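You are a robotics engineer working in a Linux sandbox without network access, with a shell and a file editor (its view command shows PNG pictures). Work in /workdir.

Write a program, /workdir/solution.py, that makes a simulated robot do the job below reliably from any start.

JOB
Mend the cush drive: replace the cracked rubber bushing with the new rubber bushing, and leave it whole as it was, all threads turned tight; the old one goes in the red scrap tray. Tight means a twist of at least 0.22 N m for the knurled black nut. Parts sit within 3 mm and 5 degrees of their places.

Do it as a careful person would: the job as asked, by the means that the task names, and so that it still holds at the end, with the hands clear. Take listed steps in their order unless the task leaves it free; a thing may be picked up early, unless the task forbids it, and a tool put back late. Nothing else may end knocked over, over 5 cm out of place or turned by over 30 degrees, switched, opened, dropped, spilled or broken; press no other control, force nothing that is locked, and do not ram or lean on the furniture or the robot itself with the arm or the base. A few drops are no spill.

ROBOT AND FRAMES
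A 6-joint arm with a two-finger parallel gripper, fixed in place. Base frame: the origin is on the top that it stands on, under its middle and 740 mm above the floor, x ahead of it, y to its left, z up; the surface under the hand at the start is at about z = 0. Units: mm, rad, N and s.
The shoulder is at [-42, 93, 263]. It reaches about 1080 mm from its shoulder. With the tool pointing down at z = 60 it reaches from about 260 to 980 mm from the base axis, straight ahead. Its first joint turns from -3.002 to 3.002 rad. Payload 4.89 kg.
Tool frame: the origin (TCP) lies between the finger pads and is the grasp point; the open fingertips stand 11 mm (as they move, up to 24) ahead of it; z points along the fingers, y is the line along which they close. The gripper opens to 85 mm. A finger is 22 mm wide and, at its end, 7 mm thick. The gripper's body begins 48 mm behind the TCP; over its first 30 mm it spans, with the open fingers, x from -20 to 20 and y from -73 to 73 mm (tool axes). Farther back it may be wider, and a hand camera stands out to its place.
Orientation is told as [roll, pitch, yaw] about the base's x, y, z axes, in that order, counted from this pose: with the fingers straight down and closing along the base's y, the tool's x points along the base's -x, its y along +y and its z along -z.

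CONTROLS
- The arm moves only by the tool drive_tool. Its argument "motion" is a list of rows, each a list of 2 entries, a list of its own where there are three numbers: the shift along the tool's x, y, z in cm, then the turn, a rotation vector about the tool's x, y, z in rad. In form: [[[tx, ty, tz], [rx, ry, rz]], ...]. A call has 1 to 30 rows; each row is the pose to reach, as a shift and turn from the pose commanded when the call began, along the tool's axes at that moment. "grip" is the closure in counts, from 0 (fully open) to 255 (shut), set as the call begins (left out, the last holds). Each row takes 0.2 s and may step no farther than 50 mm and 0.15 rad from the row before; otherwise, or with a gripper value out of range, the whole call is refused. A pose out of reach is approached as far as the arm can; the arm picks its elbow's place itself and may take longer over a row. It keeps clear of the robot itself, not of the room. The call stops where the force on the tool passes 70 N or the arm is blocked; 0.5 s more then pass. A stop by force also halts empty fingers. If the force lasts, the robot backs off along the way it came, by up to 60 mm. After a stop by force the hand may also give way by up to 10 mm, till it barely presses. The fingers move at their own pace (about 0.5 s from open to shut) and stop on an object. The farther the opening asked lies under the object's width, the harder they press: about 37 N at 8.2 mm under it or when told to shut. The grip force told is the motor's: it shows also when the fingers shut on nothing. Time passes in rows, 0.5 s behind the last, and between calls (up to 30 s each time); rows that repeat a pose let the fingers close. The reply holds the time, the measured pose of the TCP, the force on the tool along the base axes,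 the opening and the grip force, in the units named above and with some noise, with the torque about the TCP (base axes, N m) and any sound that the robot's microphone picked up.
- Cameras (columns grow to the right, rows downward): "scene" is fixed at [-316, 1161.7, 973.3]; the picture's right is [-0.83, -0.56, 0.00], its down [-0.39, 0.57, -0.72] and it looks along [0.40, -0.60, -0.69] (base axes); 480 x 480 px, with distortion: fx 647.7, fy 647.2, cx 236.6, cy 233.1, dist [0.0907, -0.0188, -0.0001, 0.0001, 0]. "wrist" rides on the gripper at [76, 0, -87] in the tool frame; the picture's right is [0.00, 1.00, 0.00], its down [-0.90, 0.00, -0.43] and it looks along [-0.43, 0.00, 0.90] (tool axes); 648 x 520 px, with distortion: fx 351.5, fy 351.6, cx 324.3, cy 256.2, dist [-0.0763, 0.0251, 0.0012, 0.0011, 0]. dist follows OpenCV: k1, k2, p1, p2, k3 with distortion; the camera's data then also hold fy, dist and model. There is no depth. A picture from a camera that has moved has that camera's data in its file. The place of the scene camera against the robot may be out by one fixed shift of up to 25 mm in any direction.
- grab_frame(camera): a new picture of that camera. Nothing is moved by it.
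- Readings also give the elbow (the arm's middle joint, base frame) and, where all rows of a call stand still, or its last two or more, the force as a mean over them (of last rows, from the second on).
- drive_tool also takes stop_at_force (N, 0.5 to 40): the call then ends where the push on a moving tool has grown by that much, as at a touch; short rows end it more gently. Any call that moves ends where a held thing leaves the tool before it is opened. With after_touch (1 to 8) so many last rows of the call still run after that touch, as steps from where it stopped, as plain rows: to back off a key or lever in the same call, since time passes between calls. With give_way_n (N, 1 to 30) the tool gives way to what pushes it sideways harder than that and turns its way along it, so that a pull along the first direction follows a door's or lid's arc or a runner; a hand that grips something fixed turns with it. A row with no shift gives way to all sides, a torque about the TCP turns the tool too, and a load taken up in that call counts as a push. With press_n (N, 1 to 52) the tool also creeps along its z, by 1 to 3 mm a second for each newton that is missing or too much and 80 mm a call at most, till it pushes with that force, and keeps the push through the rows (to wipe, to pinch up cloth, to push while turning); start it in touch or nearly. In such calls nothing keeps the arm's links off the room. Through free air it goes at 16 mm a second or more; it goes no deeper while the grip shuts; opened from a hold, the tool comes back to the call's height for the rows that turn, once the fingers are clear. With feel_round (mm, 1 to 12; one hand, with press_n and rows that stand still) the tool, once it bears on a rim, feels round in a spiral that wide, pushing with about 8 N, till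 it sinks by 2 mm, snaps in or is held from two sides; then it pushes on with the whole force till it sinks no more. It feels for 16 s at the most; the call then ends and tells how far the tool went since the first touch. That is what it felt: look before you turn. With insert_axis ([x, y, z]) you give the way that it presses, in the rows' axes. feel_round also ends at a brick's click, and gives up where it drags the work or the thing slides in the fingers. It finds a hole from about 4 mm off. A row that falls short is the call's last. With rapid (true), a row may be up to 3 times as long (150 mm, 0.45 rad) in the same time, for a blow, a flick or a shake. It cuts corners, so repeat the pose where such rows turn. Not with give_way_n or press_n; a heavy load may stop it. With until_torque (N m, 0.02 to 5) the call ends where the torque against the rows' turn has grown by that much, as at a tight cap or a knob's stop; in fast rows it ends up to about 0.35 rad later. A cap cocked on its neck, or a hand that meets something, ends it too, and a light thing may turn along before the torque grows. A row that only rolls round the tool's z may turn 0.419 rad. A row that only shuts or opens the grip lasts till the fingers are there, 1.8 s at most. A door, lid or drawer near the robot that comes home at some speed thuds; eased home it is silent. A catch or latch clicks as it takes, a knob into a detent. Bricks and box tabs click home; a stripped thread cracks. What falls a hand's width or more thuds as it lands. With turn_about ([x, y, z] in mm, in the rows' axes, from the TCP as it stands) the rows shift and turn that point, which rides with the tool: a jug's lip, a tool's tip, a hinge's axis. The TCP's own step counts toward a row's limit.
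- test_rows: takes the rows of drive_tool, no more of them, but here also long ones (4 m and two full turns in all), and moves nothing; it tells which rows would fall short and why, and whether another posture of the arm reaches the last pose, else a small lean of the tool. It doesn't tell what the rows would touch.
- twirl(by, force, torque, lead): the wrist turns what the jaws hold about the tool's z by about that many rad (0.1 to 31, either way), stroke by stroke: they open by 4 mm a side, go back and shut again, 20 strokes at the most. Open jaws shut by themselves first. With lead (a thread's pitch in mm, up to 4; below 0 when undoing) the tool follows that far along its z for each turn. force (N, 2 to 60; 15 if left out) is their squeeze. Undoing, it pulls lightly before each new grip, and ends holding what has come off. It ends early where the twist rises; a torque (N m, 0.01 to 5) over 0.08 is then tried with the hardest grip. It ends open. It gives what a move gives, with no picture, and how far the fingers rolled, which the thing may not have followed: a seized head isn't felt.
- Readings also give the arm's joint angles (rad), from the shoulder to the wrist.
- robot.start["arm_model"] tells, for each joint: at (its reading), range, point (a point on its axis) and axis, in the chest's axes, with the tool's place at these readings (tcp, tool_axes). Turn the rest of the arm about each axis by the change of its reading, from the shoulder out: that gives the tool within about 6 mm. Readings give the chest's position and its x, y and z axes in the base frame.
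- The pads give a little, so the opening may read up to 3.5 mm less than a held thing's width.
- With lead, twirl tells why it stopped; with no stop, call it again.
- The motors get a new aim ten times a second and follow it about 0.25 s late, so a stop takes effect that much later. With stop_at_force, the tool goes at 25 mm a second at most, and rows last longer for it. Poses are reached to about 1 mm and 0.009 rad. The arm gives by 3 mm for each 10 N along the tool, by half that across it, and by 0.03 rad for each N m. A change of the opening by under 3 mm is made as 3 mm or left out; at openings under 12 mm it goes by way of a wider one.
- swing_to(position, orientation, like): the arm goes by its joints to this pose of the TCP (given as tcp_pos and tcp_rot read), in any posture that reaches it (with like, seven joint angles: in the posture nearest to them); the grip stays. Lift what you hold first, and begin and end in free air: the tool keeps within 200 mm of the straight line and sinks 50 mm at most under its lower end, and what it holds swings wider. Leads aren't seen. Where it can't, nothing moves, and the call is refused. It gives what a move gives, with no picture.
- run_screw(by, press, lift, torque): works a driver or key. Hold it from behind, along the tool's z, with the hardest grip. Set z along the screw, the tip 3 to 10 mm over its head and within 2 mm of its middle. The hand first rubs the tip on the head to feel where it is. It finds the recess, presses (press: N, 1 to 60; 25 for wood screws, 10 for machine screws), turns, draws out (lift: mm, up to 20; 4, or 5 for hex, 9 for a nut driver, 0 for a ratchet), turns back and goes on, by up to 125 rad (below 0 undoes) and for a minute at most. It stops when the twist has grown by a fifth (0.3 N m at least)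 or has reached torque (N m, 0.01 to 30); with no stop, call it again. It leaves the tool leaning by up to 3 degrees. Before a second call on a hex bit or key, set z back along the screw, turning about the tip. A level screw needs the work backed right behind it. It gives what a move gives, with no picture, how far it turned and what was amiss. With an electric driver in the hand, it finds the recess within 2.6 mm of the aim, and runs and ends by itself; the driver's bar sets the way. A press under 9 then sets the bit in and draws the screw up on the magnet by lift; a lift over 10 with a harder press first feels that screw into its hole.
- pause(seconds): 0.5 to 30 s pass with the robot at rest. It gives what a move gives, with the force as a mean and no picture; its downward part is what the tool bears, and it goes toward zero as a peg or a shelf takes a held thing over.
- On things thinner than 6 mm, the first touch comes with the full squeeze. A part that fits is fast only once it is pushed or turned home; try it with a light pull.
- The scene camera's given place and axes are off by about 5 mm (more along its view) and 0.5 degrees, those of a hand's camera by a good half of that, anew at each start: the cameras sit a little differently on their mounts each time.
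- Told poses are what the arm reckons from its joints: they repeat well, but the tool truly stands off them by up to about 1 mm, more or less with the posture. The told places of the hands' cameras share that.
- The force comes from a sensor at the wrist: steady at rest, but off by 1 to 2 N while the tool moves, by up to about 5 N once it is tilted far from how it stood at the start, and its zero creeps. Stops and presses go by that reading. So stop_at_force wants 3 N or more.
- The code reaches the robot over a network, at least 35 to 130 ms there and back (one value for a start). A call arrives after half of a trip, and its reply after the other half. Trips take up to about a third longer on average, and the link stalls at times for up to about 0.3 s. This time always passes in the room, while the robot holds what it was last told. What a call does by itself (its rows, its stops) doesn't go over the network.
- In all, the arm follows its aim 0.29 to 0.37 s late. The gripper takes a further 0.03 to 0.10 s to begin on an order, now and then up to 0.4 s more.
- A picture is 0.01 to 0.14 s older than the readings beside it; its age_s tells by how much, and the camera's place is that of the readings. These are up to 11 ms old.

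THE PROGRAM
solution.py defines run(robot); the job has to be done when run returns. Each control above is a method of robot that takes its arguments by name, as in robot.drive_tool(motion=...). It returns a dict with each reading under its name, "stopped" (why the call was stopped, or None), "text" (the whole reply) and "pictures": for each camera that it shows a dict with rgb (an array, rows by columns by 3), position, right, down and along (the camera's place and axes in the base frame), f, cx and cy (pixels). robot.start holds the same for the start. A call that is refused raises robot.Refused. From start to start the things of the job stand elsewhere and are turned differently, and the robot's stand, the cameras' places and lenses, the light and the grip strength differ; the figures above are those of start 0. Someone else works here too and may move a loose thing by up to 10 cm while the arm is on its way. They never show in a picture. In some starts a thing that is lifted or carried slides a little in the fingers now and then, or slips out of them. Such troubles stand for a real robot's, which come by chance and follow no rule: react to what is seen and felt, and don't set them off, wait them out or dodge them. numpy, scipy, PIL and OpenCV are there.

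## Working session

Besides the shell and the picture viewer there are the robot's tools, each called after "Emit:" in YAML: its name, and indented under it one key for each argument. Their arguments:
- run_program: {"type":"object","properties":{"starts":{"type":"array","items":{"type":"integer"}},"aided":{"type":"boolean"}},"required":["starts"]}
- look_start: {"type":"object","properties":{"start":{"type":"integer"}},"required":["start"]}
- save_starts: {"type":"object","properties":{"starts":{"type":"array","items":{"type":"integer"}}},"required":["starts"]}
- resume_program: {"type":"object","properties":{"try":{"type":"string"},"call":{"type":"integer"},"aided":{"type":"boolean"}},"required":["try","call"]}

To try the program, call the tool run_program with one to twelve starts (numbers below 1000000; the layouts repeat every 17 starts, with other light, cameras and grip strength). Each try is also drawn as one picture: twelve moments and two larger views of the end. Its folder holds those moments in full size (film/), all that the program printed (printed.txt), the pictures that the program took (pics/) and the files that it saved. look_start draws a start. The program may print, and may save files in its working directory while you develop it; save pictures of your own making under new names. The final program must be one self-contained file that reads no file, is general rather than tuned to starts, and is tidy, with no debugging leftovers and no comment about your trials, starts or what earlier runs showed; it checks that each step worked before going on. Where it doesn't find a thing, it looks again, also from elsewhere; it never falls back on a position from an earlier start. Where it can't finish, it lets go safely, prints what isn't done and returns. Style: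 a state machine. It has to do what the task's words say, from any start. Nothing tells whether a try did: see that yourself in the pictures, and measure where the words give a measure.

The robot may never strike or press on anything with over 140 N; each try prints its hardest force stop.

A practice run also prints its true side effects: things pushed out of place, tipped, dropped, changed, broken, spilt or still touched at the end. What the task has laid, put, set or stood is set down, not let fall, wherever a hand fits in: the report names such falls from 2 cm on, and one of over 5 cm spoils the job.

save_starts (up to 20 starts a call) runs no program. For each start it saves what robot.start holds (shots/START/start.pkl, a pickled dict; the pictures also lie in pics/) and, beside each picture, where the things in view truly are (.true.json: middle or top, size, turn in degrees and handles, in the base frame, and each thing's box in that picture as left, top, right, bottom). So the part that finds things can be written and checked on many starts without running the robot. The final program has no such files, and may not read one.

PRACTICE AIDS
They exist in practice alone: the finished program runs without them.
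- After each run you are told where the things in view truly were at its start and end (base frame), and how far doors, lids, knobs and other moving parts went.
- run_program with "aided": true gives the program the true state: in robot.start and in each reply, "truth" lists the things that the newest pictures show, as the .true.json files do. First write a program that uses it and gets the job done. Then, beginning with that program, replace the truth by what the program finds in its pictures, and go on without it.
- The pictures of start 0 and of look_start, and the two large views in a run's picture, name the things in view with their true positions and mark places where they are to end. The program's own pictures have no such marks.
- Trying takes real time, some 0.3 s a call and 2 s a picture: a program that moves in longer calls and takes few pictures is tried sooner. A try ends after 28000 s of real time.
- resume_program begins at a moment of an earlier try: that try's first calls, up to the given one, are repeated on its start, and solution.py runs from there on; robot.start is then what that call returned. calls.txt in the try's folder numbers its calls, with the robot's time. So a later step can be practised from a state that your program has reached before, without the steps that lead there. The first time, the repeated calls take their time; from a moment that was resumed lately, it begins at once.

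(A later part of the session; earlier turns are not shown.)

View /workdir/view/a.png

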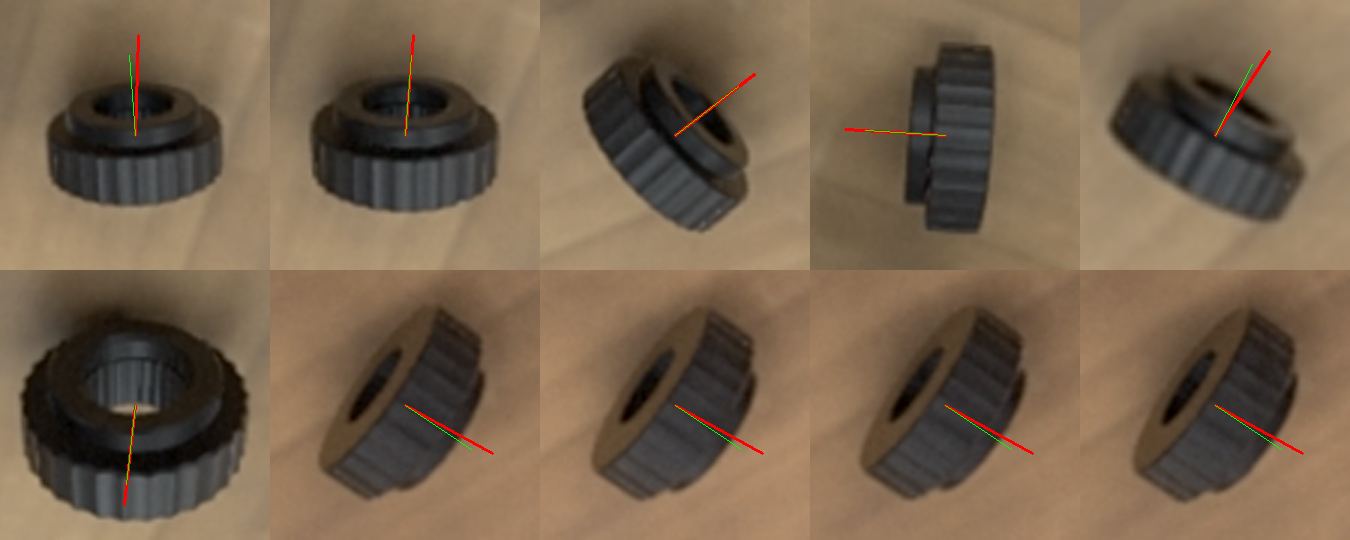

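```bash
cd /workdir && wc -l src/*.py && cat src/a_head.py src/b_vision.py
```

```text
  133 src/a_head.py
  333 src/b_vision.py
   54 src/c_bench.py
  172 src/d_arm.py
  655 src/e_job.py
    4 src/z_tail.py
 1351 total
"""Mends the cush drive: swaps its cracked rubber bushing for the new one and builds it up again.

The program is a state machine (class Job). It finds the drive, trues the hand camera on the carrier's bolts,
and then works through a list of moves, each of which takes one part from where it is to where it has to go.
After every move, and after every mishap, it looks all round the drive to see where that part really is.
Lengths are in mm and angles in rad, in the robot's base frame; the bench top is z = 0.
"""
from dataclasses import dataclass
from enum import Enum, auto
from functools import cached_property
from itertools import chain

import cv2
import numpy as np
from scipy import ndimage
from scipy.optimize import least_squares
from scipy.spatial.transform import Rotation

TURN = 2 * np.pi
QUARTER = np.pi / 2
EVERY_WAY = np.linspace(0, TURN, 24, endpoint=False)
LIGHT, WARMTH = range(2)

# The drive
AXLE_TOP = 136.0
POCKET_RIM = 65.0
DRIVE_RADIUS = 82.0
PLATE_RADIUS = 125.0     # takes in the corners of its base plate
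BOLT_CIRCLE = 42.43      # radius on which the carrier's bolts, its pins and the bushings lie
BOLT_HEIGHT = 39.4       # middle of a bolt's head over the carrier's foot
DISC_HEIGHT = 37.0       # the sprocket's face over the carrier's foot
PITCH = 1.5
TIGHT = 0.22             # N m, asked for
TIGHTEN_TO = 0.38        # N m, aimed at

# The hand
FINGERTIPS = 24.0        # how far they stand ahead of the TCP
GIVE = 0.3               # mm that the arm yields along the tool for each N
STROKE = 5.6             # roll of one stroke on the nut
OVER_THE_DRIVE = AXLE_TOP + 24 + FINGERTIPS
LOOKOUT_HEIGHT = 340.0
LOOKOUTS = ((215, -2.6), (215, -0.5), (215, 1.6),      # the TCP's height over the drive, and the wrist's angle
            (LOOKOUT_HEIGHT, 2.6), (LOOKOUT_HEIGHT, 0.5), (LOOKOUT_HEIGHT, -1.6))


@dataclass(frozen=True)
class Edge:
    """A circle on a part, at which the picture's light or warmth rises (+1) or falls (-1) outwards."""
    radius: float
    height: float
    channel: int
    sign: int


@dataclass(frozen=True)
class Shape:
    """A round part. Heights count from its foot."""
    radius: float        # outermost
    height: float
    width: float         # where the fingers take it
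    grip: float          # height of the TCP in the grasp
    seat: float          # z of its foot in the drive
    entry: float         # z of its foot where it first meets the drive
    home: float          # a foot under this z has passed all that it could catch on
    face: tuple          # radii between which its top face is of one colour
    edges: tuple
    pale: bool = False
    boss: tuple = None   # radius and height of a narrower piece at its foot

    @property
    def opening(self):
        return self.width + 12


NUT = Shape(radius=17, height=14, width=33.5, grip=24.5, seat=117, entry=AXLE_TOP, home=133, face=(9, 16),
            edges=(Edge(7.9, 14, WARMTH, -1), Edge(16.75, 14, WARMTH, 1)), boss=(12.5, 4))
COLLAR = Shape(radius=13, height=18, width=26, grip=26, seat=99, entry=AXLE_TOP, home=112, face=(8.5, 12.5),
               edges=(Edge(8, 18, WARMTH, -1), Edge(13, 18, WARMTH, 1)), pale=True)
CARRIER = Shape(radius=69, height=42, width=44, grip=56.5, seat=57, entry=114, home=65, face=(24, 59),
                edges=(Edge(11.24, 42.5, LIGHT, -1), Edge(16.45, 42.5, LIGHT, 1)))
BUSHING = Shape(radius=14, height=32, width=27.5, grip=33, seat=45, entry=POCKET_RIM, home=59, face=(9.5, 13.5),
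                edges=(Edge(9, 32, LIGHT, -1),))


class Stance(Enum):
    UPRIGHT = auto()
    LYING = auto()
    INVERTED = auto()


@dataclass(frozen=True)
class Sighting:
    """A loose part as a picture shows it. The yaw of a lying part points from its top to its foot."""
    xy: np.ndarray
    stance: Stance = Stance.UPRIGHT
    yaw: float = 0.0


class Trouble(Exception):
    """A step did not work out."""


def ramp(value, low, high):
    return np.clip((value - low) / (high - low), 0, 1)


def wrap(angle, period=TURN):
    return (angle + period / 2) % period - period / 2


def heading(angle):
    return np.stack([np.cos(angle), np.sin(angle)], -1)


def distance(a, b):
    return np.linalg.norm(np.asarray(a) - b, axis=-1)


def at_height(xy, z):
    xy = np.asarray(xy, float)
    return np.concatenate([xy, np.broadcast_to(z, xy.shape[:-1])[..., None]], -1)


def grid(centre, reach, step):
    """Square field of xy places round a centre."""
    line = np.arange(-round(reach / step), round(reach / step) + 1) * step
    return np.stack(np.meshgrid(line, line, indexing='ij'), -1) + np.asarray(centre, float)


def ring_kernel(inner, outer, step):
    radius = distance(grid((0, 0), outer + step, step), 0)
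    return (ramp(radius, inner - step / 2, inner + step / 2) * ramp(radius, outer + step / 2, outer - step / 2)
            ).astype(np.float32)


# ---------------------------------------------------------------------------------------------------- seeing

class View:
    """A picture with its camera. The colour maps run from 0 to 1 and are reckoned against the bench's wood."""

    def __init__(self, picture, position=None):
        self.rgb = np.asarray(picture['rgb'], np.float32)
        self.focal = np.array([picture['f'], picture.get('fy', picture['f'])])
        self.centre = np.array([picture['cx'], picture['cy']])
        self.distortion = np.asarray(picture.get('dist', np.zeros(5)), float)
        axes = np.column_stack([picture['right'], picture['down'], picture['along']])
        self.axes = self.told_axes = Rotation.from_matrix(axes).as_matrix()
        self.position = self.told_position = np.array(picture['position'] if position is None else position, float)
        self.last_row = self.rgb.shape[0] - 1
        self.change = None

    def remount(self, error):
        """Corrects the camera's place by a shift and a turn, both in its own axes."""
        self.position = self.told_position + self.told_axes @ error[:3]
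        self.axes = self.told_axes @ Rotation.from_rotvec(error[3:]).as_matrix()
        return self

    def project(self, points):
        local = (np.asarray(points, float) - self.position) @ self.axes
        depth = np.maximum(local[..., 2], 1e-3)
        x, y = np.clip(local[..., 0] / depth, -1.5, 1.5), np.clip(local[..., 1] / depth, -1.5, 1.5)
        k1, k2, p1, p2, k3 = self.distortion
        r2 = x * x + y * y
        gain = 1 + r2 * (k1 + r2 * (k2 + r2 * k3))
        bent = [x * gain + 2 * p1 * x * y + p2 * (r2 + 2 * x * x), y * gain + 2 * p2 * x * y + p1 * (r2 + 2 * y * y)]
        return np.stack(bent, -1) * self.focal + self.centre

    def sample(self, image, points):
        """The image's values at points in space, and whether each of them is in sight above the fingers."""
        pixels = self.project(points)
        column, row = pixels[..., 0], pixels[..., 1]
        seen = (column >= 0) & (column <= self.rgb.shape[1] - 1) & (row >= 0) & (row <= self.last_row)
        return ndimage.map_coordinates(image, [row, column], order=1, mode='nearest'), seen

    @cached_property
    def smooth(self):
        return cv2.GaussianBlur(self.rgb, (0, 0), 0.7) + 4

    @cached_property
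    def wood_colour(self):
        red, green, blue = self.smooth[:int(self.last_row):2, ::2].reshape(-1, 3).T
        wood = (abs(np.log(red / green) - 0.29) < 0.19) & (abs(np.log(green / blue) - 0.4) < 0.22) & (green > 45)
        if wood.sum() < 200:
            wood[:] = True
        return np.median(green[wood]) * np.array([np.median((red / green)[wood]), 1, np.median((blue / green)[wood])])

    @cached_property
    def tone(self):
        """Redness, yellowness and lightness, each 0 on plain wood."""
        red, green, blue = np.log(self.smooth / self.wood_colour).transpose(2, 0, 1)
        return red - green, green - blue, np.log(self.smooth.sum(2) / self.wood_colour.sum())

    @cached_property
    def channels(self):
        """LIGHT and WARMTH, scaled so that a clear edge is a step of 1 or more in either."""
        red, _, blue = (self.smooth / self.wood_colour).transpose(2, 0, 1)
        return 9 * np.sqrt(blue), 10 * (red - 0.56 * blue)

    @cached_property
    def red(self):
        return ramp(self.tone[0], 0.35, 0.55)

    @cached_property
    def gold(self):
        return ramp(self.tone[1], 0.15, 0.35) * (1 - self.red)

    @cached_property
    def plain(self):
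        """Black, grey, white or blue: anything colder or much darker than wood."""
        cold = ramp(self.tone[0] + self.tone[1], -0.17, -0.33)
        dark = ramp(self.tone[2], -0.7, -1.0)
        return np.maximum(cold, dark) * (1 - self.red) * (1 - self.gold)

    @cached_property
    def wood(self):
        return (1 - self.red) * (1 - self.gold) * (1 - self.plain)

    def compare(self, before, point, vacated):
        """Maps what has come into the picture since an earlier one from the same place, outside a vacated body."""
        column, row = self.project(point) - before.project(point)
        old, new = ndimage.shift(before.tone, (0, row, column), order=1, mode='nearest'), np.array(self.tone)
        beyond = np.maximum(new - ndimage.maximum_filter(old, (1, 3, 3)), ndimage.minimum_filter(old, (1, 3, 3)) - new)
        change = ramp(np.max([beyond[0], beyond[1], 0.4 * beyond[2]], 0), 0.08, 0.2) * (1 - self.red) * (1 - self.gold)
        self.change = change.astype(np.float32)
        if vacated is not None:
            cv2.fillConvexPoly(self.change, cv2.convexHull(self.project(vacated).round().astype(np.int32)), 0)


def ring_mean(views, colour, places, z, radii):
    """For each place of a grid, the mean of a colour on a level ring round it, and how much of the ring shows."""
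    step = places[1, 0, 0] - places[0, 0, 0]
    total = count = 0
    for view in views:
        values, seen = view.sample(getattr(view, colour), at_height(places, z))
        total, count = total + values * seen, count + seen
    kernel = ring_kernel(*radii, step)
    kernel /= kernel.sum()
    mean, shown = (cv2.filter2D(field.astype(np.float32), -1, kernel, borderType=cv2.BORDER_CONSTANT)
                   for field in (total / np.maximum(count, 1), count > 0))
    return mean / np.maximum(shown, 0.05), shown


def peaks(score, places, least, apart, most=4):
    """The places of the highest scores, best first."""
    score, found = score.copy(), []
    while len(found) < most and score.max() >= least:
        found.append(places[np.unravel_index(score.argmax(), score.shape)])
        score[distance(places, found[-1]) < apart] = -1
    return found


def sprocket_places(view, centre, reach, foot, step=3.0):
    """Places where a gold disc of the sprocket's size shows."""
    places = grid(centre, reach + 90, step)
    inside, shown = ring_mean([view], 'gold', places, foot + DISC_HEIGHT, CARRIER.face)
    outside, _ = ring_mean([view], 'gold', places, foot + DISC_HEIGHT, (70, 88))
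    return peaks((inside - outside) * ramp(shown, 0.2, 0.7), places, 0.45, 80)


OUTWARD = at_height(heading(np.linspace(0, TURN, 48, endpoint=False)), 0)


def bolt_places(xy, yaw):
    return xy + BOLT_CIRCLE * heading(yaw + QUARTER * (np.arange(4) + 0.5))


def find_bolts(view, xy, foot):
    """The carrier's yaw (within a quarter turn) and the points in space of those bolt heads that show."""
    z = foot + BOLT_HEIGHT
    yaws = np.linspace(0, QUARTER, 45, endpoint=False)
    heads = np.array([bolt_places(xy, yaw) for yaw in yaws])[:, :, None, None] + grid((0, 0), 5, 2.5)
    gold, seen = view.sample(view.gold, at_height(heads, z))
    yaw = yaws[((1 - gold) * seen).sum((1, 2, 3)).argmax()]
    bolts = {}
    for index, place in enumerate(bolt_places(xy, yaw)):
        for reach in (13, 11, 11):
            patch = grid(place, 15, 0.4)
            yellowness, seen = view.sample(view.tone[1], at_height(patch, z))
            radius = distance(patch, place)
            head, round_it = np.percentile(yellowness[radius < 7], 25), np.median(yellowness[abs(radius - 13) < 2])
            weight = ramp(yellowness, 0.4 * head + 0.6 * round_it, 0.6 * head + 0.4 * round_it - 1e-6)
            weight *= radius < reach
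            if round_it - head < 0.25 or not seen[radius < 9].all():
                break
            place = np.tensordot(weight, patch, 2) / weight.sum()
        else:
            if 90 < weight.sum() * 0.4 ** 2 < 260:
                bolts[index] = at_height(place, z)
    return yaw, bolts


def carrier_pose(view, xy, foot):
    """The carrier's middle and its yaw within a quarter turn, from its bolts; None if too few of them show."""
    yaw, bolts = find_bolts(view, xy, foot)
    if len(bolts) < 3:
        return None
    heads = np.array(list(bolts.values()))[:, :2]
    fit = least_squares(lambda pose: (bolt_places(pose[:2], pose[2])[list(bolts)] - heads).ravel(), [*xy, yaw])
    return (fit.x[:2], fit.x[2]) if abs(fit.fun).max() < 1.5 else None


def fit_camera(sightings, xy, yaw):
    """Fits the hand camera's mounting error and the drive's place to bolt heads seen from several sides.

    A sighting is a view, the bolt's number and its pixel. Gives the error, xy, yaw and the miss in pixels.
    """
    spread = np.array([3, 3, 3, 0.006, 0.006, 0.006])

    def misses(values):
        bolts = at_height(bolt_places(values[6:8], values[8]), CARRIER.seat + BOLT_HEIGHT)
        pixels = [view.remount(values[:6]).project(bolts[index]) - pixel for view, index, pixel in sightings]
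        return np.concatenate(pixels + [0.3 * values[:6] / spread])

    fit = least_squares(misses, np.r_[np.zeros(6), xy, yaw], loss='soft_l1', f_scale=0.4,
                        x_scale=np.r_[spread, 3, 3, 0.02])
    return fit.x[:6], fit.x[6:8], fit.x[8], np.median(abs(fit.fun))


def edge_support(view, shape, feet):
    """How clearly a part's edges show, from -1 to 1, for each of several places of its foot."""
    support = []
    for edge in shape.edges:
        middles = feet[..., None, :] + [0, 0, edge.height]
        inner, outer = (view.sample(view.channels[edge.channel], middles + (edge.radius + side) * OUTWARD)[0]
                        for side in (-0.9, 0.9))
        support.append(np.tanh(edge.sign * (outer - inner)).mean(-1))
    return np.mean(support, 0)


def match_edges(view, shape, foot, reach):
    """Looks within reach of a point for the foot of a part. Gives it and the share of its edges that show."""
    feet = at_height(grid(foot[:2], reach, 0.8), foot[2]).reshape(-1, 3)
    return fit_edges(view, shape, feet[edge_support(view, shape, feet).argmax()])


def on_seat(views, shape, seat):
    """The height of the foot of a part that is on its seat, home or not; None if it is not there."""
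    feet = np.stack([at_height(grid(seat, 2, 1.0), z) for z in np.arange(shape.seat - 3, shape.entry + 3, 0.5)])
    support = np.mean([edge_support(view, shape, feet) for view in views], 0)
    print('dbg seat', round(support.max(), 2), feet[np.unravel_index(support.argmax(), support.shape)] - [*seat, shape.seat])
    return feet[..., 2].flat[support.argmax()] if support.max() > 0.4 else None


def fit_edges(view, shape, foot):
    """Moves a part's foot sideways till its edges lie on the steepest slopes in the picture."""
    for reach in (3.0, 2.0):
        steps = np.arange(-reach - 0.5, reach + 0.6, 0.25)
        between = steps[2:-2]
        found = []
        for edge in shape.edges:
            offset = edge.radius * OUTWARD + [0, 0, edge.height]
            pixel = view.project(foot + offset)
            along = view.project(foot + offset + 0.1 * np.cross([0, 0, 1], OUTWARD)) - pixel
            normal = along[:, ::-1] * [-1, 1] / distance(along, 0)[:, None]
            line = pixel[:, None] + steps[:, None] * normal[:, None]
            profile = ndimage.map_coordinates(view.channels[edge.channel], [line[..., 1], line[..., 0]], order=1,
                                              mode='nearest')
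            slope = edge.sign * (profile[:, 4:] - profile[:, :-4])
            steepest = slope.max(1)
            weight = np.maximum(slope - 0.75 * steepest[:, None], 0)
            weight *= abs(between - between[slope.argmax(1), None]) < 1.6
            target = pixel + normal * (weight @ between / (weight.sum(1) + 1e-9))[:, None]
            found.append((offset, normal, target, steepest > 0.25))
        offsets, normals, targets, clear = map(np.concatenate, zip(*found))
        if clear.sum() < 8:
            return foot, 0.0
        fit = least_squares(lambda move: ((view.project(foot + [*move, 0] + offsets) - targets) * normals).sum(1)[clear],
                            [0, 0], loss='cauchy', f_scale=0.6)
        foot = foot + [*fit.x, 0]
    return foot, np.sum(abs(fit.fun) < 1.2) / len(clear)


def blobs(view, shape, centre, reach):
    """Places on the bench with a plain patch of about this part's size."""
    places = grid(centre, reach + 30, 2.0)
    inside, shown = ring_mean([view], 'plain', places, 0.7 * shape.height, (0, shape.face[1]))
    outside, _ = ring_mean([view], 'plain', places, 0.7 * shape.height, (shape.radius + 7, shape.radius + 19))
    return peaks((inside - outside) * (shown > 0.95) * (distance(places, centre) < reach), places, 0.18, 26, most=8)


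def outline_match(view, shape, xy, yaw=None):
    """Slides the outline of a part, lying with this yaw or else upright, over the picture near xy.

    Gives how well it parts plain colour from the rest, from -1 to 1, and the best place for it.
    """
    middle = at_height(xy, shape.height / 2 if yaw is None else shape.radius)
    axes = np.eye(3) if yaw is None else Rotation.from_euler('yz', [-QUARTER, yaw]).as_matrix()
    boss_radius, boss_height = shape.boss or (shape.radius, 0)
    outline = np.zeros((81, 81), np.uint8)
    for radius, ends in (boss_radius, (0, boss_height)), (shape.radius, (boss_height, shape.height)):
        rims = np.concatenate([radius * OUTWARD + [0, 0, z - shape.height / 2] for z in ends]) @ axes.T
        rays = middle + rims - view.position
        level = rims[:, :2] - rays[:, :2] * rims[:, 2:] / rays[:, 2:]
        cv2.fillConvexPoly(outline, cv2.convexHull(((level[:, ::-1] + 40) * 16).astype(np.int32)), 1, shift=4)
    border = cv2.dilate(outline, np.ones((3, 3), np.uint8), iterations=4) - outline
    places = grid(xy, 54, 1.0)
    plain = view.sample(view.plain, at_height(places, middle[2]))[0].astype(np.float32)
    match = cv2.matchTemplate(plain, (outline / outline.sum() - border / border.sum()).astype(np.float32), cv2.TM_CCORR)
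    return match.max(), places[40:-40, 40:-40][np.unravel_index(match.argmax(), match.shape)]


def boss_shadow(view, foot):
    """How dark a band runs across the nut's face on the camera's side, as it does if the boss is on top."""
    towards = view.position[:2] - foot[:2]
    arc = heading(np.arctan2(towards[1], towards[0]) + np.linspace(-0.8, 0.8, 15))
    points = at_height(foot[:2] + np.arange(10, 15.6, 0.5)[:, None, None] * arc, foot[2] + NUT.height)
    return np.ptp(np.median(view.sample(view.tone[2], points)[0], 1))


def face_tone(view, shape, foot):
    """Median warmth and lightness of a part's top face."""
    radii = np.linspace(shape.face[0] + 0.8, shape.face[1] - 0.8, 4)[:, None, None]
    return tone_at(view, at_height(foot[:2] + radii * heading(EVERY_WAY), foot[2] + shape.height))


def tone_at(view, points):
    redness, yellowness, lightness = (np.median(view.sample(channel, points)[0]) for channel in view.tone)
    return redness + yellowness, lightness


def make_out(view, shape, xy):
    """How the small part near xy stands or lies on the bench; None if the thing there is something else."""
    foot, share = match_edges(view, shape, at_height(xy, 0), 16)
    if share > 0.6:
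        inverted = shape is NUT and boss_shadow(view, foot) > 0.27
        sighting = Sighting(foot[:2], Stance.INVERTED if inverted else Stance.UPRIGHT)
        warmth, lightness = face_tone(view, shape, foot)
    else:
        matches = [(*outline_match(view, shape, xy, yaw), yaw) for yaw in np.linspace(0, TURN, 36, endpoint=False)]
        match, middle, yaw = max(matches, key=lambda candidate: candidate[0])
        sighting = Sighting(middle, Stance.LYING, yaw) if match > 0.6 else None
        warmth, lightness = tone_at(view, at_height(grid(middle, 4, 1.0), 2 * shape.radius - 1))
        print('dbg lying', round(match, 2))
    print('dbg make_out', round(share, 2), round(warmth, 2), round(lightness, 2), sighting)
    return sighting if warmth < -0.1 and (lightness > -0.1) == shape.pale else None


def find_stray(views, drive):
    """The middle of a small thing that has come into the compared views, on the drive or beside it; or None."""
    best, middle = 0.35, None
    for z in range(12, 125, 6):
        places = grid(drive, 400 if z < 20 else DRIVE_RADIUS + 45, 3.0)
        inside, shown = ring_mean(views, 'change', places, z, (0, 14))
        outside, _ = ring_mean(views, 'change', places, z, (26, 36))
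        score = (inside - outside) * (shown > 0.9) * (z < 20 or distance(places, drive) < DRIVE_RADIUS + 15)
        if score.max() > best:
            best, middle = score.max(), at_height(places[np.unravel_index(score.argmax(), score.shape)], z)
    print('dbg stray', round(best, 2), middle)
    return middle


def find_tray(views, centre, reach):
    """The corners of the largest red patch, if it has a tray's size; else None."""
    step = 3.0
    places = grid(centre, reach, step)
    red, shown = ring_mean(views, 'red', places, 20, (0, step))
    labels, count = ndimage.label(ndimage.binary_fill_holes((red > 0.5) & (shown > 0.5)))
    if not count:
        return None
    box = cv2.minAreaRect(places[labels == np.bincount(labels[labels > 0]).argmax()].astype(np.float32))
    return cv2.boxPoints(box) if min(box[1]) > 80 and max(box[1]) < 190 else None


def inset(corners, xy):
    """How far a place lies inside an outline; below 0 if it is outside."""
    return -np.inf if corners is None else cv2.pointPolygonTest(corners, (float(xy[0]), float(xy[1])), True)
```

```bash
cd /workdir && cat src/c_bench.py src/d_arm.py src/z_tail.py
```

```text
class Bench:
    """A map of the bench round the drive: where its wood is bare, and where its open, known part ends."""
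    STEP = 4.0

    def __init__(self, drive, views):
        self.drive = drive
        self.places = grid(drive, 520, self.STEP)
        self.bare, self.red = np.zeros((2, *self.places.shape[:2]), bool)
        points = at_height(self.places, 0)
        for view in views:
            wood, shown = view.sample(cv2.GaussianBlur(view.wood, (0, 0), 1.5), points)
            for z in (0, 50, 100):
                passing = points + (view.position - points) * z / view.position[2]
                shown &= distance(passing[..., :2], drive) > DRIVE_RADIUS
            self.bare |= shown & (wood > 0.45)
            self.red |= shown & (view.sample(view.red, points)[0] > 0.5)
        plate = distance(self.places, drive) < PLATE_RADIUS
        labels, _ = ndimage.label(ndimage.binary_opening(self.bare | self.red | plate, iterations=3))
        known = ndimage.binary_fill_holes(labels == labels[plate].max())
        self.from_edge = self.room_in(known) - self.room_in(~known)

    def room_in(self, area):
        """For each place, the distance to the nearest one outside an area."""
        return ndimage.distance_transform_edt(area) * self.STEP

    def lookup(self, field, xy):
        cells = (np.atleast_2d(xy) - self.places[0, 0]) / self.STEP
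        return ndimage.map_coordinates(field, np.moveaxis(cells, -1, 0), order=1, mode='nearest')

    def best_spot(self, radius, reachable, taken):
        """A place to set a part down: near the drive, and clear of all else and of the taken (xy, radius)."""
        room = self.room_in(np.pad(self.bare & (self.from_edge > 0), 1))[1:-1, 1:-1]
        for xy, other in taken:
            room = np.minimum(room, distance(self.places, xy) - other)
        away = distance(self.places, self.drive)
        score = np.minimum(room - radius, 45) + 0.3 * np.minimum(self.from_edge, 120) - 0.25 * away
        score[(room < radius + 14) | (away < 150) | ~reachable(self.places)] = -np.inf
        if np.isinf(score.max()):
            raise Trouble('there is no free place on the bench')
        return self.places[np.unravel_index(score.argmax(), score.shape)]

    def hand_gaps(self, xy, radius, yaws, opening, lean):
        """For each yaw, the gaps that fingers, knuckles, camera and wrist keep with the hand down on a part at xy."""
        along, across = heading(yaws)[:, None], heading(yaws + QUARTER)[:, None] * [[1], [-1]]
        fingers, knuckles = xy + across * (opening / 2 + 4), xy + across * (opening / 2 + 22)
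        camera = xy - along * (76 * np.cos(lean) - 87 * np.sin(lean))
        wrist = xy + along * np.sin(lean) * [[100], [220]]
        room = self.room_in(self.bare | self.red | (distance(self.places, xy) < radius + 10))
        gaps = [self.lookup(room, fingers) - 12]
        for points, size, overhang in (knuckles, 12, 0), (camera, 15, 15), (wrist, 45, 20):
            gaps += [distance(points, self.drive) - DRIVE_RADIUS - size, self.lookup(self.from_edge, points) + overhang]
        return np.concatenate(gaps, 1)


# ---------------------------------------------------------------------------------------------------- moving

def tool_axes(roll, pitch, yaw):
    return Rotation.from_euler('xyz', [roll, pitch, yaw]).as_matrix() @ np.diag([-1.0, 1.0, -1.0])


def closure(width):
    return int(np.clip((85.2 - width) * 3, 0, 255))


class Arm:
    """Drives the tool with its fingers pointing down. Rows count from the commanded pose, so it tracks that."""

    def __init__(self, robot):
        self.robot = robot
        self.reply = robot.start
        self.aim, self.aim_axes = self.position, self.axes
        self.least_width = None    # while a part is held: the opening that it needs at the least
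        model = robot.start['arm_model']
        self.pivot = np.array(model['point'][0][:2])
        self.sideways = (np.array(model['tcp'][:2]) - self.pivot) @ model['axis'][1][:2]
        self.wrist_range = model['range'][-1][1] - 0.15
        camera = View(robot.start['pictures']['wrist'])
        self.camera_offset = (camera.position - self.position) @ camera.axes
        self.camera_error = np.zeros(6)

    @property
    def position(self):
        return np.array(self.reply['tcp_pos'], float)

    @property
    def axes(self):
        return tool_axes(*self.reply['tcp_rot'])

    @property
    def yaw(self):
        return self.reply['tcp_rot'][2]

    @property
    def lean(self):
        return self.reply['tcp_rot'][1]

    @property
    def wrist(self):
        return self.reply['joint angles'][-1]

    @property
    def force(self):
        return np.array(self.reply.get('mean force', self.reply['contact_force']), float)

    @property
    def width(self):
        return self.reply['width']

    @property
    def holding(self):
        return self.least_width is not None

    def reaches(self, xy):
        return abs(distance(xy, self.pivot) - 575) < 310

    def reaches_easily(self, xy):
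        return abs(distance(xy, self.pivot) - 560) < 250

    def within_reach(self, xy):
        """The nearest place that the arm reaches easily."""
        away = distance(xy, self.pivot)
        return self.pivot + (xy - self.pivot) * np.clip(away, 310, 810) / away

    def bearing(self, xy):
        """The first joint's angle with the tool over xy."""
        x, y = xy[:2] - self.pivot
        return np.arctan2(y, x) - np.arcsin(self.sideways / np.hypot(x, y))

    def wrist_for(self, xy, yaw):
        """The wrist's angle that gives the tool this yaw over xy."""
        return wrap(self.wrist + self.bearing(xy) - self.bearing(self.position) - (yaw - self.yaw))

    def yaw_for(self, xy, wrist):
        return self.wrist_for(xy, 0.0) - wrist

    def look(self):
        picture = self.robot.grab_frame(camera='wrist')['pictures']['wrist']
        view = View(picture, self.position + View(picture).axes @ self.camera_offset)
        view.last_row = view.project(self.position + self.axes @ [13, 0, FINGERTIPS])[1]
        return view.remount(self.camera_error)

    def drive(self, rows, **options):
        """Runs rows of (shift, turn) in the tool's axes. Tells whether the stop that was asked for ended them."""
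        motion = [[[float(mm) / 10 for mm in shift], [float(angle) for angle in turn]] for shift, turn in rows]
        self.reply = self.robot.drive_tool(motion=motion, **options)
        stop, short = self.reply['stopped'], 'out of reach' in self.reply['text']
        way = self.aim_axes @ rows[-1][0]
        if stop and 'stop_at_force' in options and 'asked' in stop and not np.any(rows[-1][1]):
            self.aim = self.aim + way * ((self.position - self.aim) @ way) / (way @ way)
        elif stop or short or 'feel_round' in options:
            self.aim, self.aim_axes = self.position, self.axes
        else:
            self.aim = self.aim + way
            self.aim_axes = self.aim_axes @ Rotation.from_rotvec(rows[-1][1]).as_matrix()
        if 'press_n' in options:
            self.aim[2] = self.position[2] - GIVE * self.force[2]
        if self.holding and self.width < self.least_width - 2.5:
            self.least_width = None
            raise Trouble('the part slipped out of the fingers')
        if short or stop and 'asked' not in stop and 'press_n' not in options:
            raise Trouble(stop or 'a pose was out of reach')
        return bool(stop)

    def move(self, *points, turn=0.0, lean=0.0, **options):
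        """Goes straight from point to point, evenly turning the tool's yaw and leaning it (camera up if positive)."""
        swing = np.hypot(turn, lean - self.lean)
        path = [self.aim]
        for point in points:
            count = int(np.ceil(max(distance(point, path[-1]) / 48, swing / 0.13 / len(points), 1)))
            path += list(np.linspace(path[-1], point, count + 1)[1:])
        attitudes = np.linspace([0, self.lean, self.yaw], [0, lean, self.yaw + turn], len(path))
        rows = [((point - self.aim) @ self.aim_axes,
                 Rotation.from_matrix(self.aim_axes.T @ tool_axes(*attitude)).as_rotvec())
                for point, attitude in zip(path[1:], attitudes[1:])]
        self.drive(rows + rows[-1:], **options)
        lag = Rotation.from_matrix(self.axes @ self.aim_axes.T).as_rotvec()
        self.aim = self.aim + 0.2 * (self.position - self.aim)
        self.aim_axes = Rotation.from_rotvec(0.3 * lag).as_matrix() @ self.aim_axes

    def roll(self, angle, rise=0.0, step=0.41, hold=0, **options):
        """Turns the wrist (clockwise from above if positive) while rising along the tool's own axis."""
        count = int(np.ceil(max(abs(angle) / step, abs(rise) / 48, 1)))
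        parts = np.linspace(0, 1, count + 1)[0 if 'grip' in options else 1:]
        rows = [([0, 0, -rise * part], [0, 0, angle * part]) for part in parts]
        return self.drive(rows + rows[-1:] * hold, **options)

    def rise_to(self, z):
        if self.position[2] < z - 2:
            self.roll(0, z - self.aim[2], hold=1)

    def go(self, xy, z, yaw, clear=0.0):
        """Goes up to the clear height, across and down; of a yaw beyond the wrist's range it takes the nearest."""
        top = max(clear, z)
        wrist = np.clip(self.wrist_for(xy, yaw), -self.wrist_range, self.wrist_range)
        turn = self.wrist + wrap(self.bearing(xy) - self.bearing(self.position)) - wrist
        self.rise_to(top)
        if abs(turn) > 0.6:
            rolled = np.clip(self.wrist - turn, -self.wrist_range, self.wrist_range) - self.wrist
            if distance(self.aim[:2], xy) < 2 and z >= clear and abs(self.aim[2] - z) < 2:
                self.roll(rolled, hold=1)
                return
            self.roll(rolled)
            turn += rolled
        points = [at_height(xy, top)] + [at_height(xy, top), at_height(xy, z)] * bool(top > z + 1)
        self.move(*points, turn=turn)

    def feel(self, length, force, gently=0.0):
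        """Goes down (or up, by a negative length) till a touch, and slowly over the last stretch."""
        slow = min(gently, abs(length))
        stops = np.sign(length) * np.r_[np.linspace(0, abs(length) - slow, int((abs(length) - slow) / 48) + 2)[1:],
                                        np.linspace(abs(length) - slow, abs(length), int(slow / 2) + 1)[1:]]
        down = np.array([0, 0, -1.0]) @ self.aim_axes
        return self.drive([(down * stop, np.zeros(3)) for stop in stops], stop_at_force=force)

    def open_to(self, width, roll=0.0, rise=0.0):
        self.least_width = None
        self.roll(roll, rise, grip=closure(width))

    def shut_on(self, width, give_or_take=3.5, lightly=False):
        """Shuts the fingers and tells whether a thing of this width is between them."""
        self.roll(0, grip=closure(width - 2.5 if lightly else 0))
        if abs(self.width - width) < give_or_take:
            self.least_width = width - give_or_take
        return self.holding


def run(robot):
    Job(robot).run()
```

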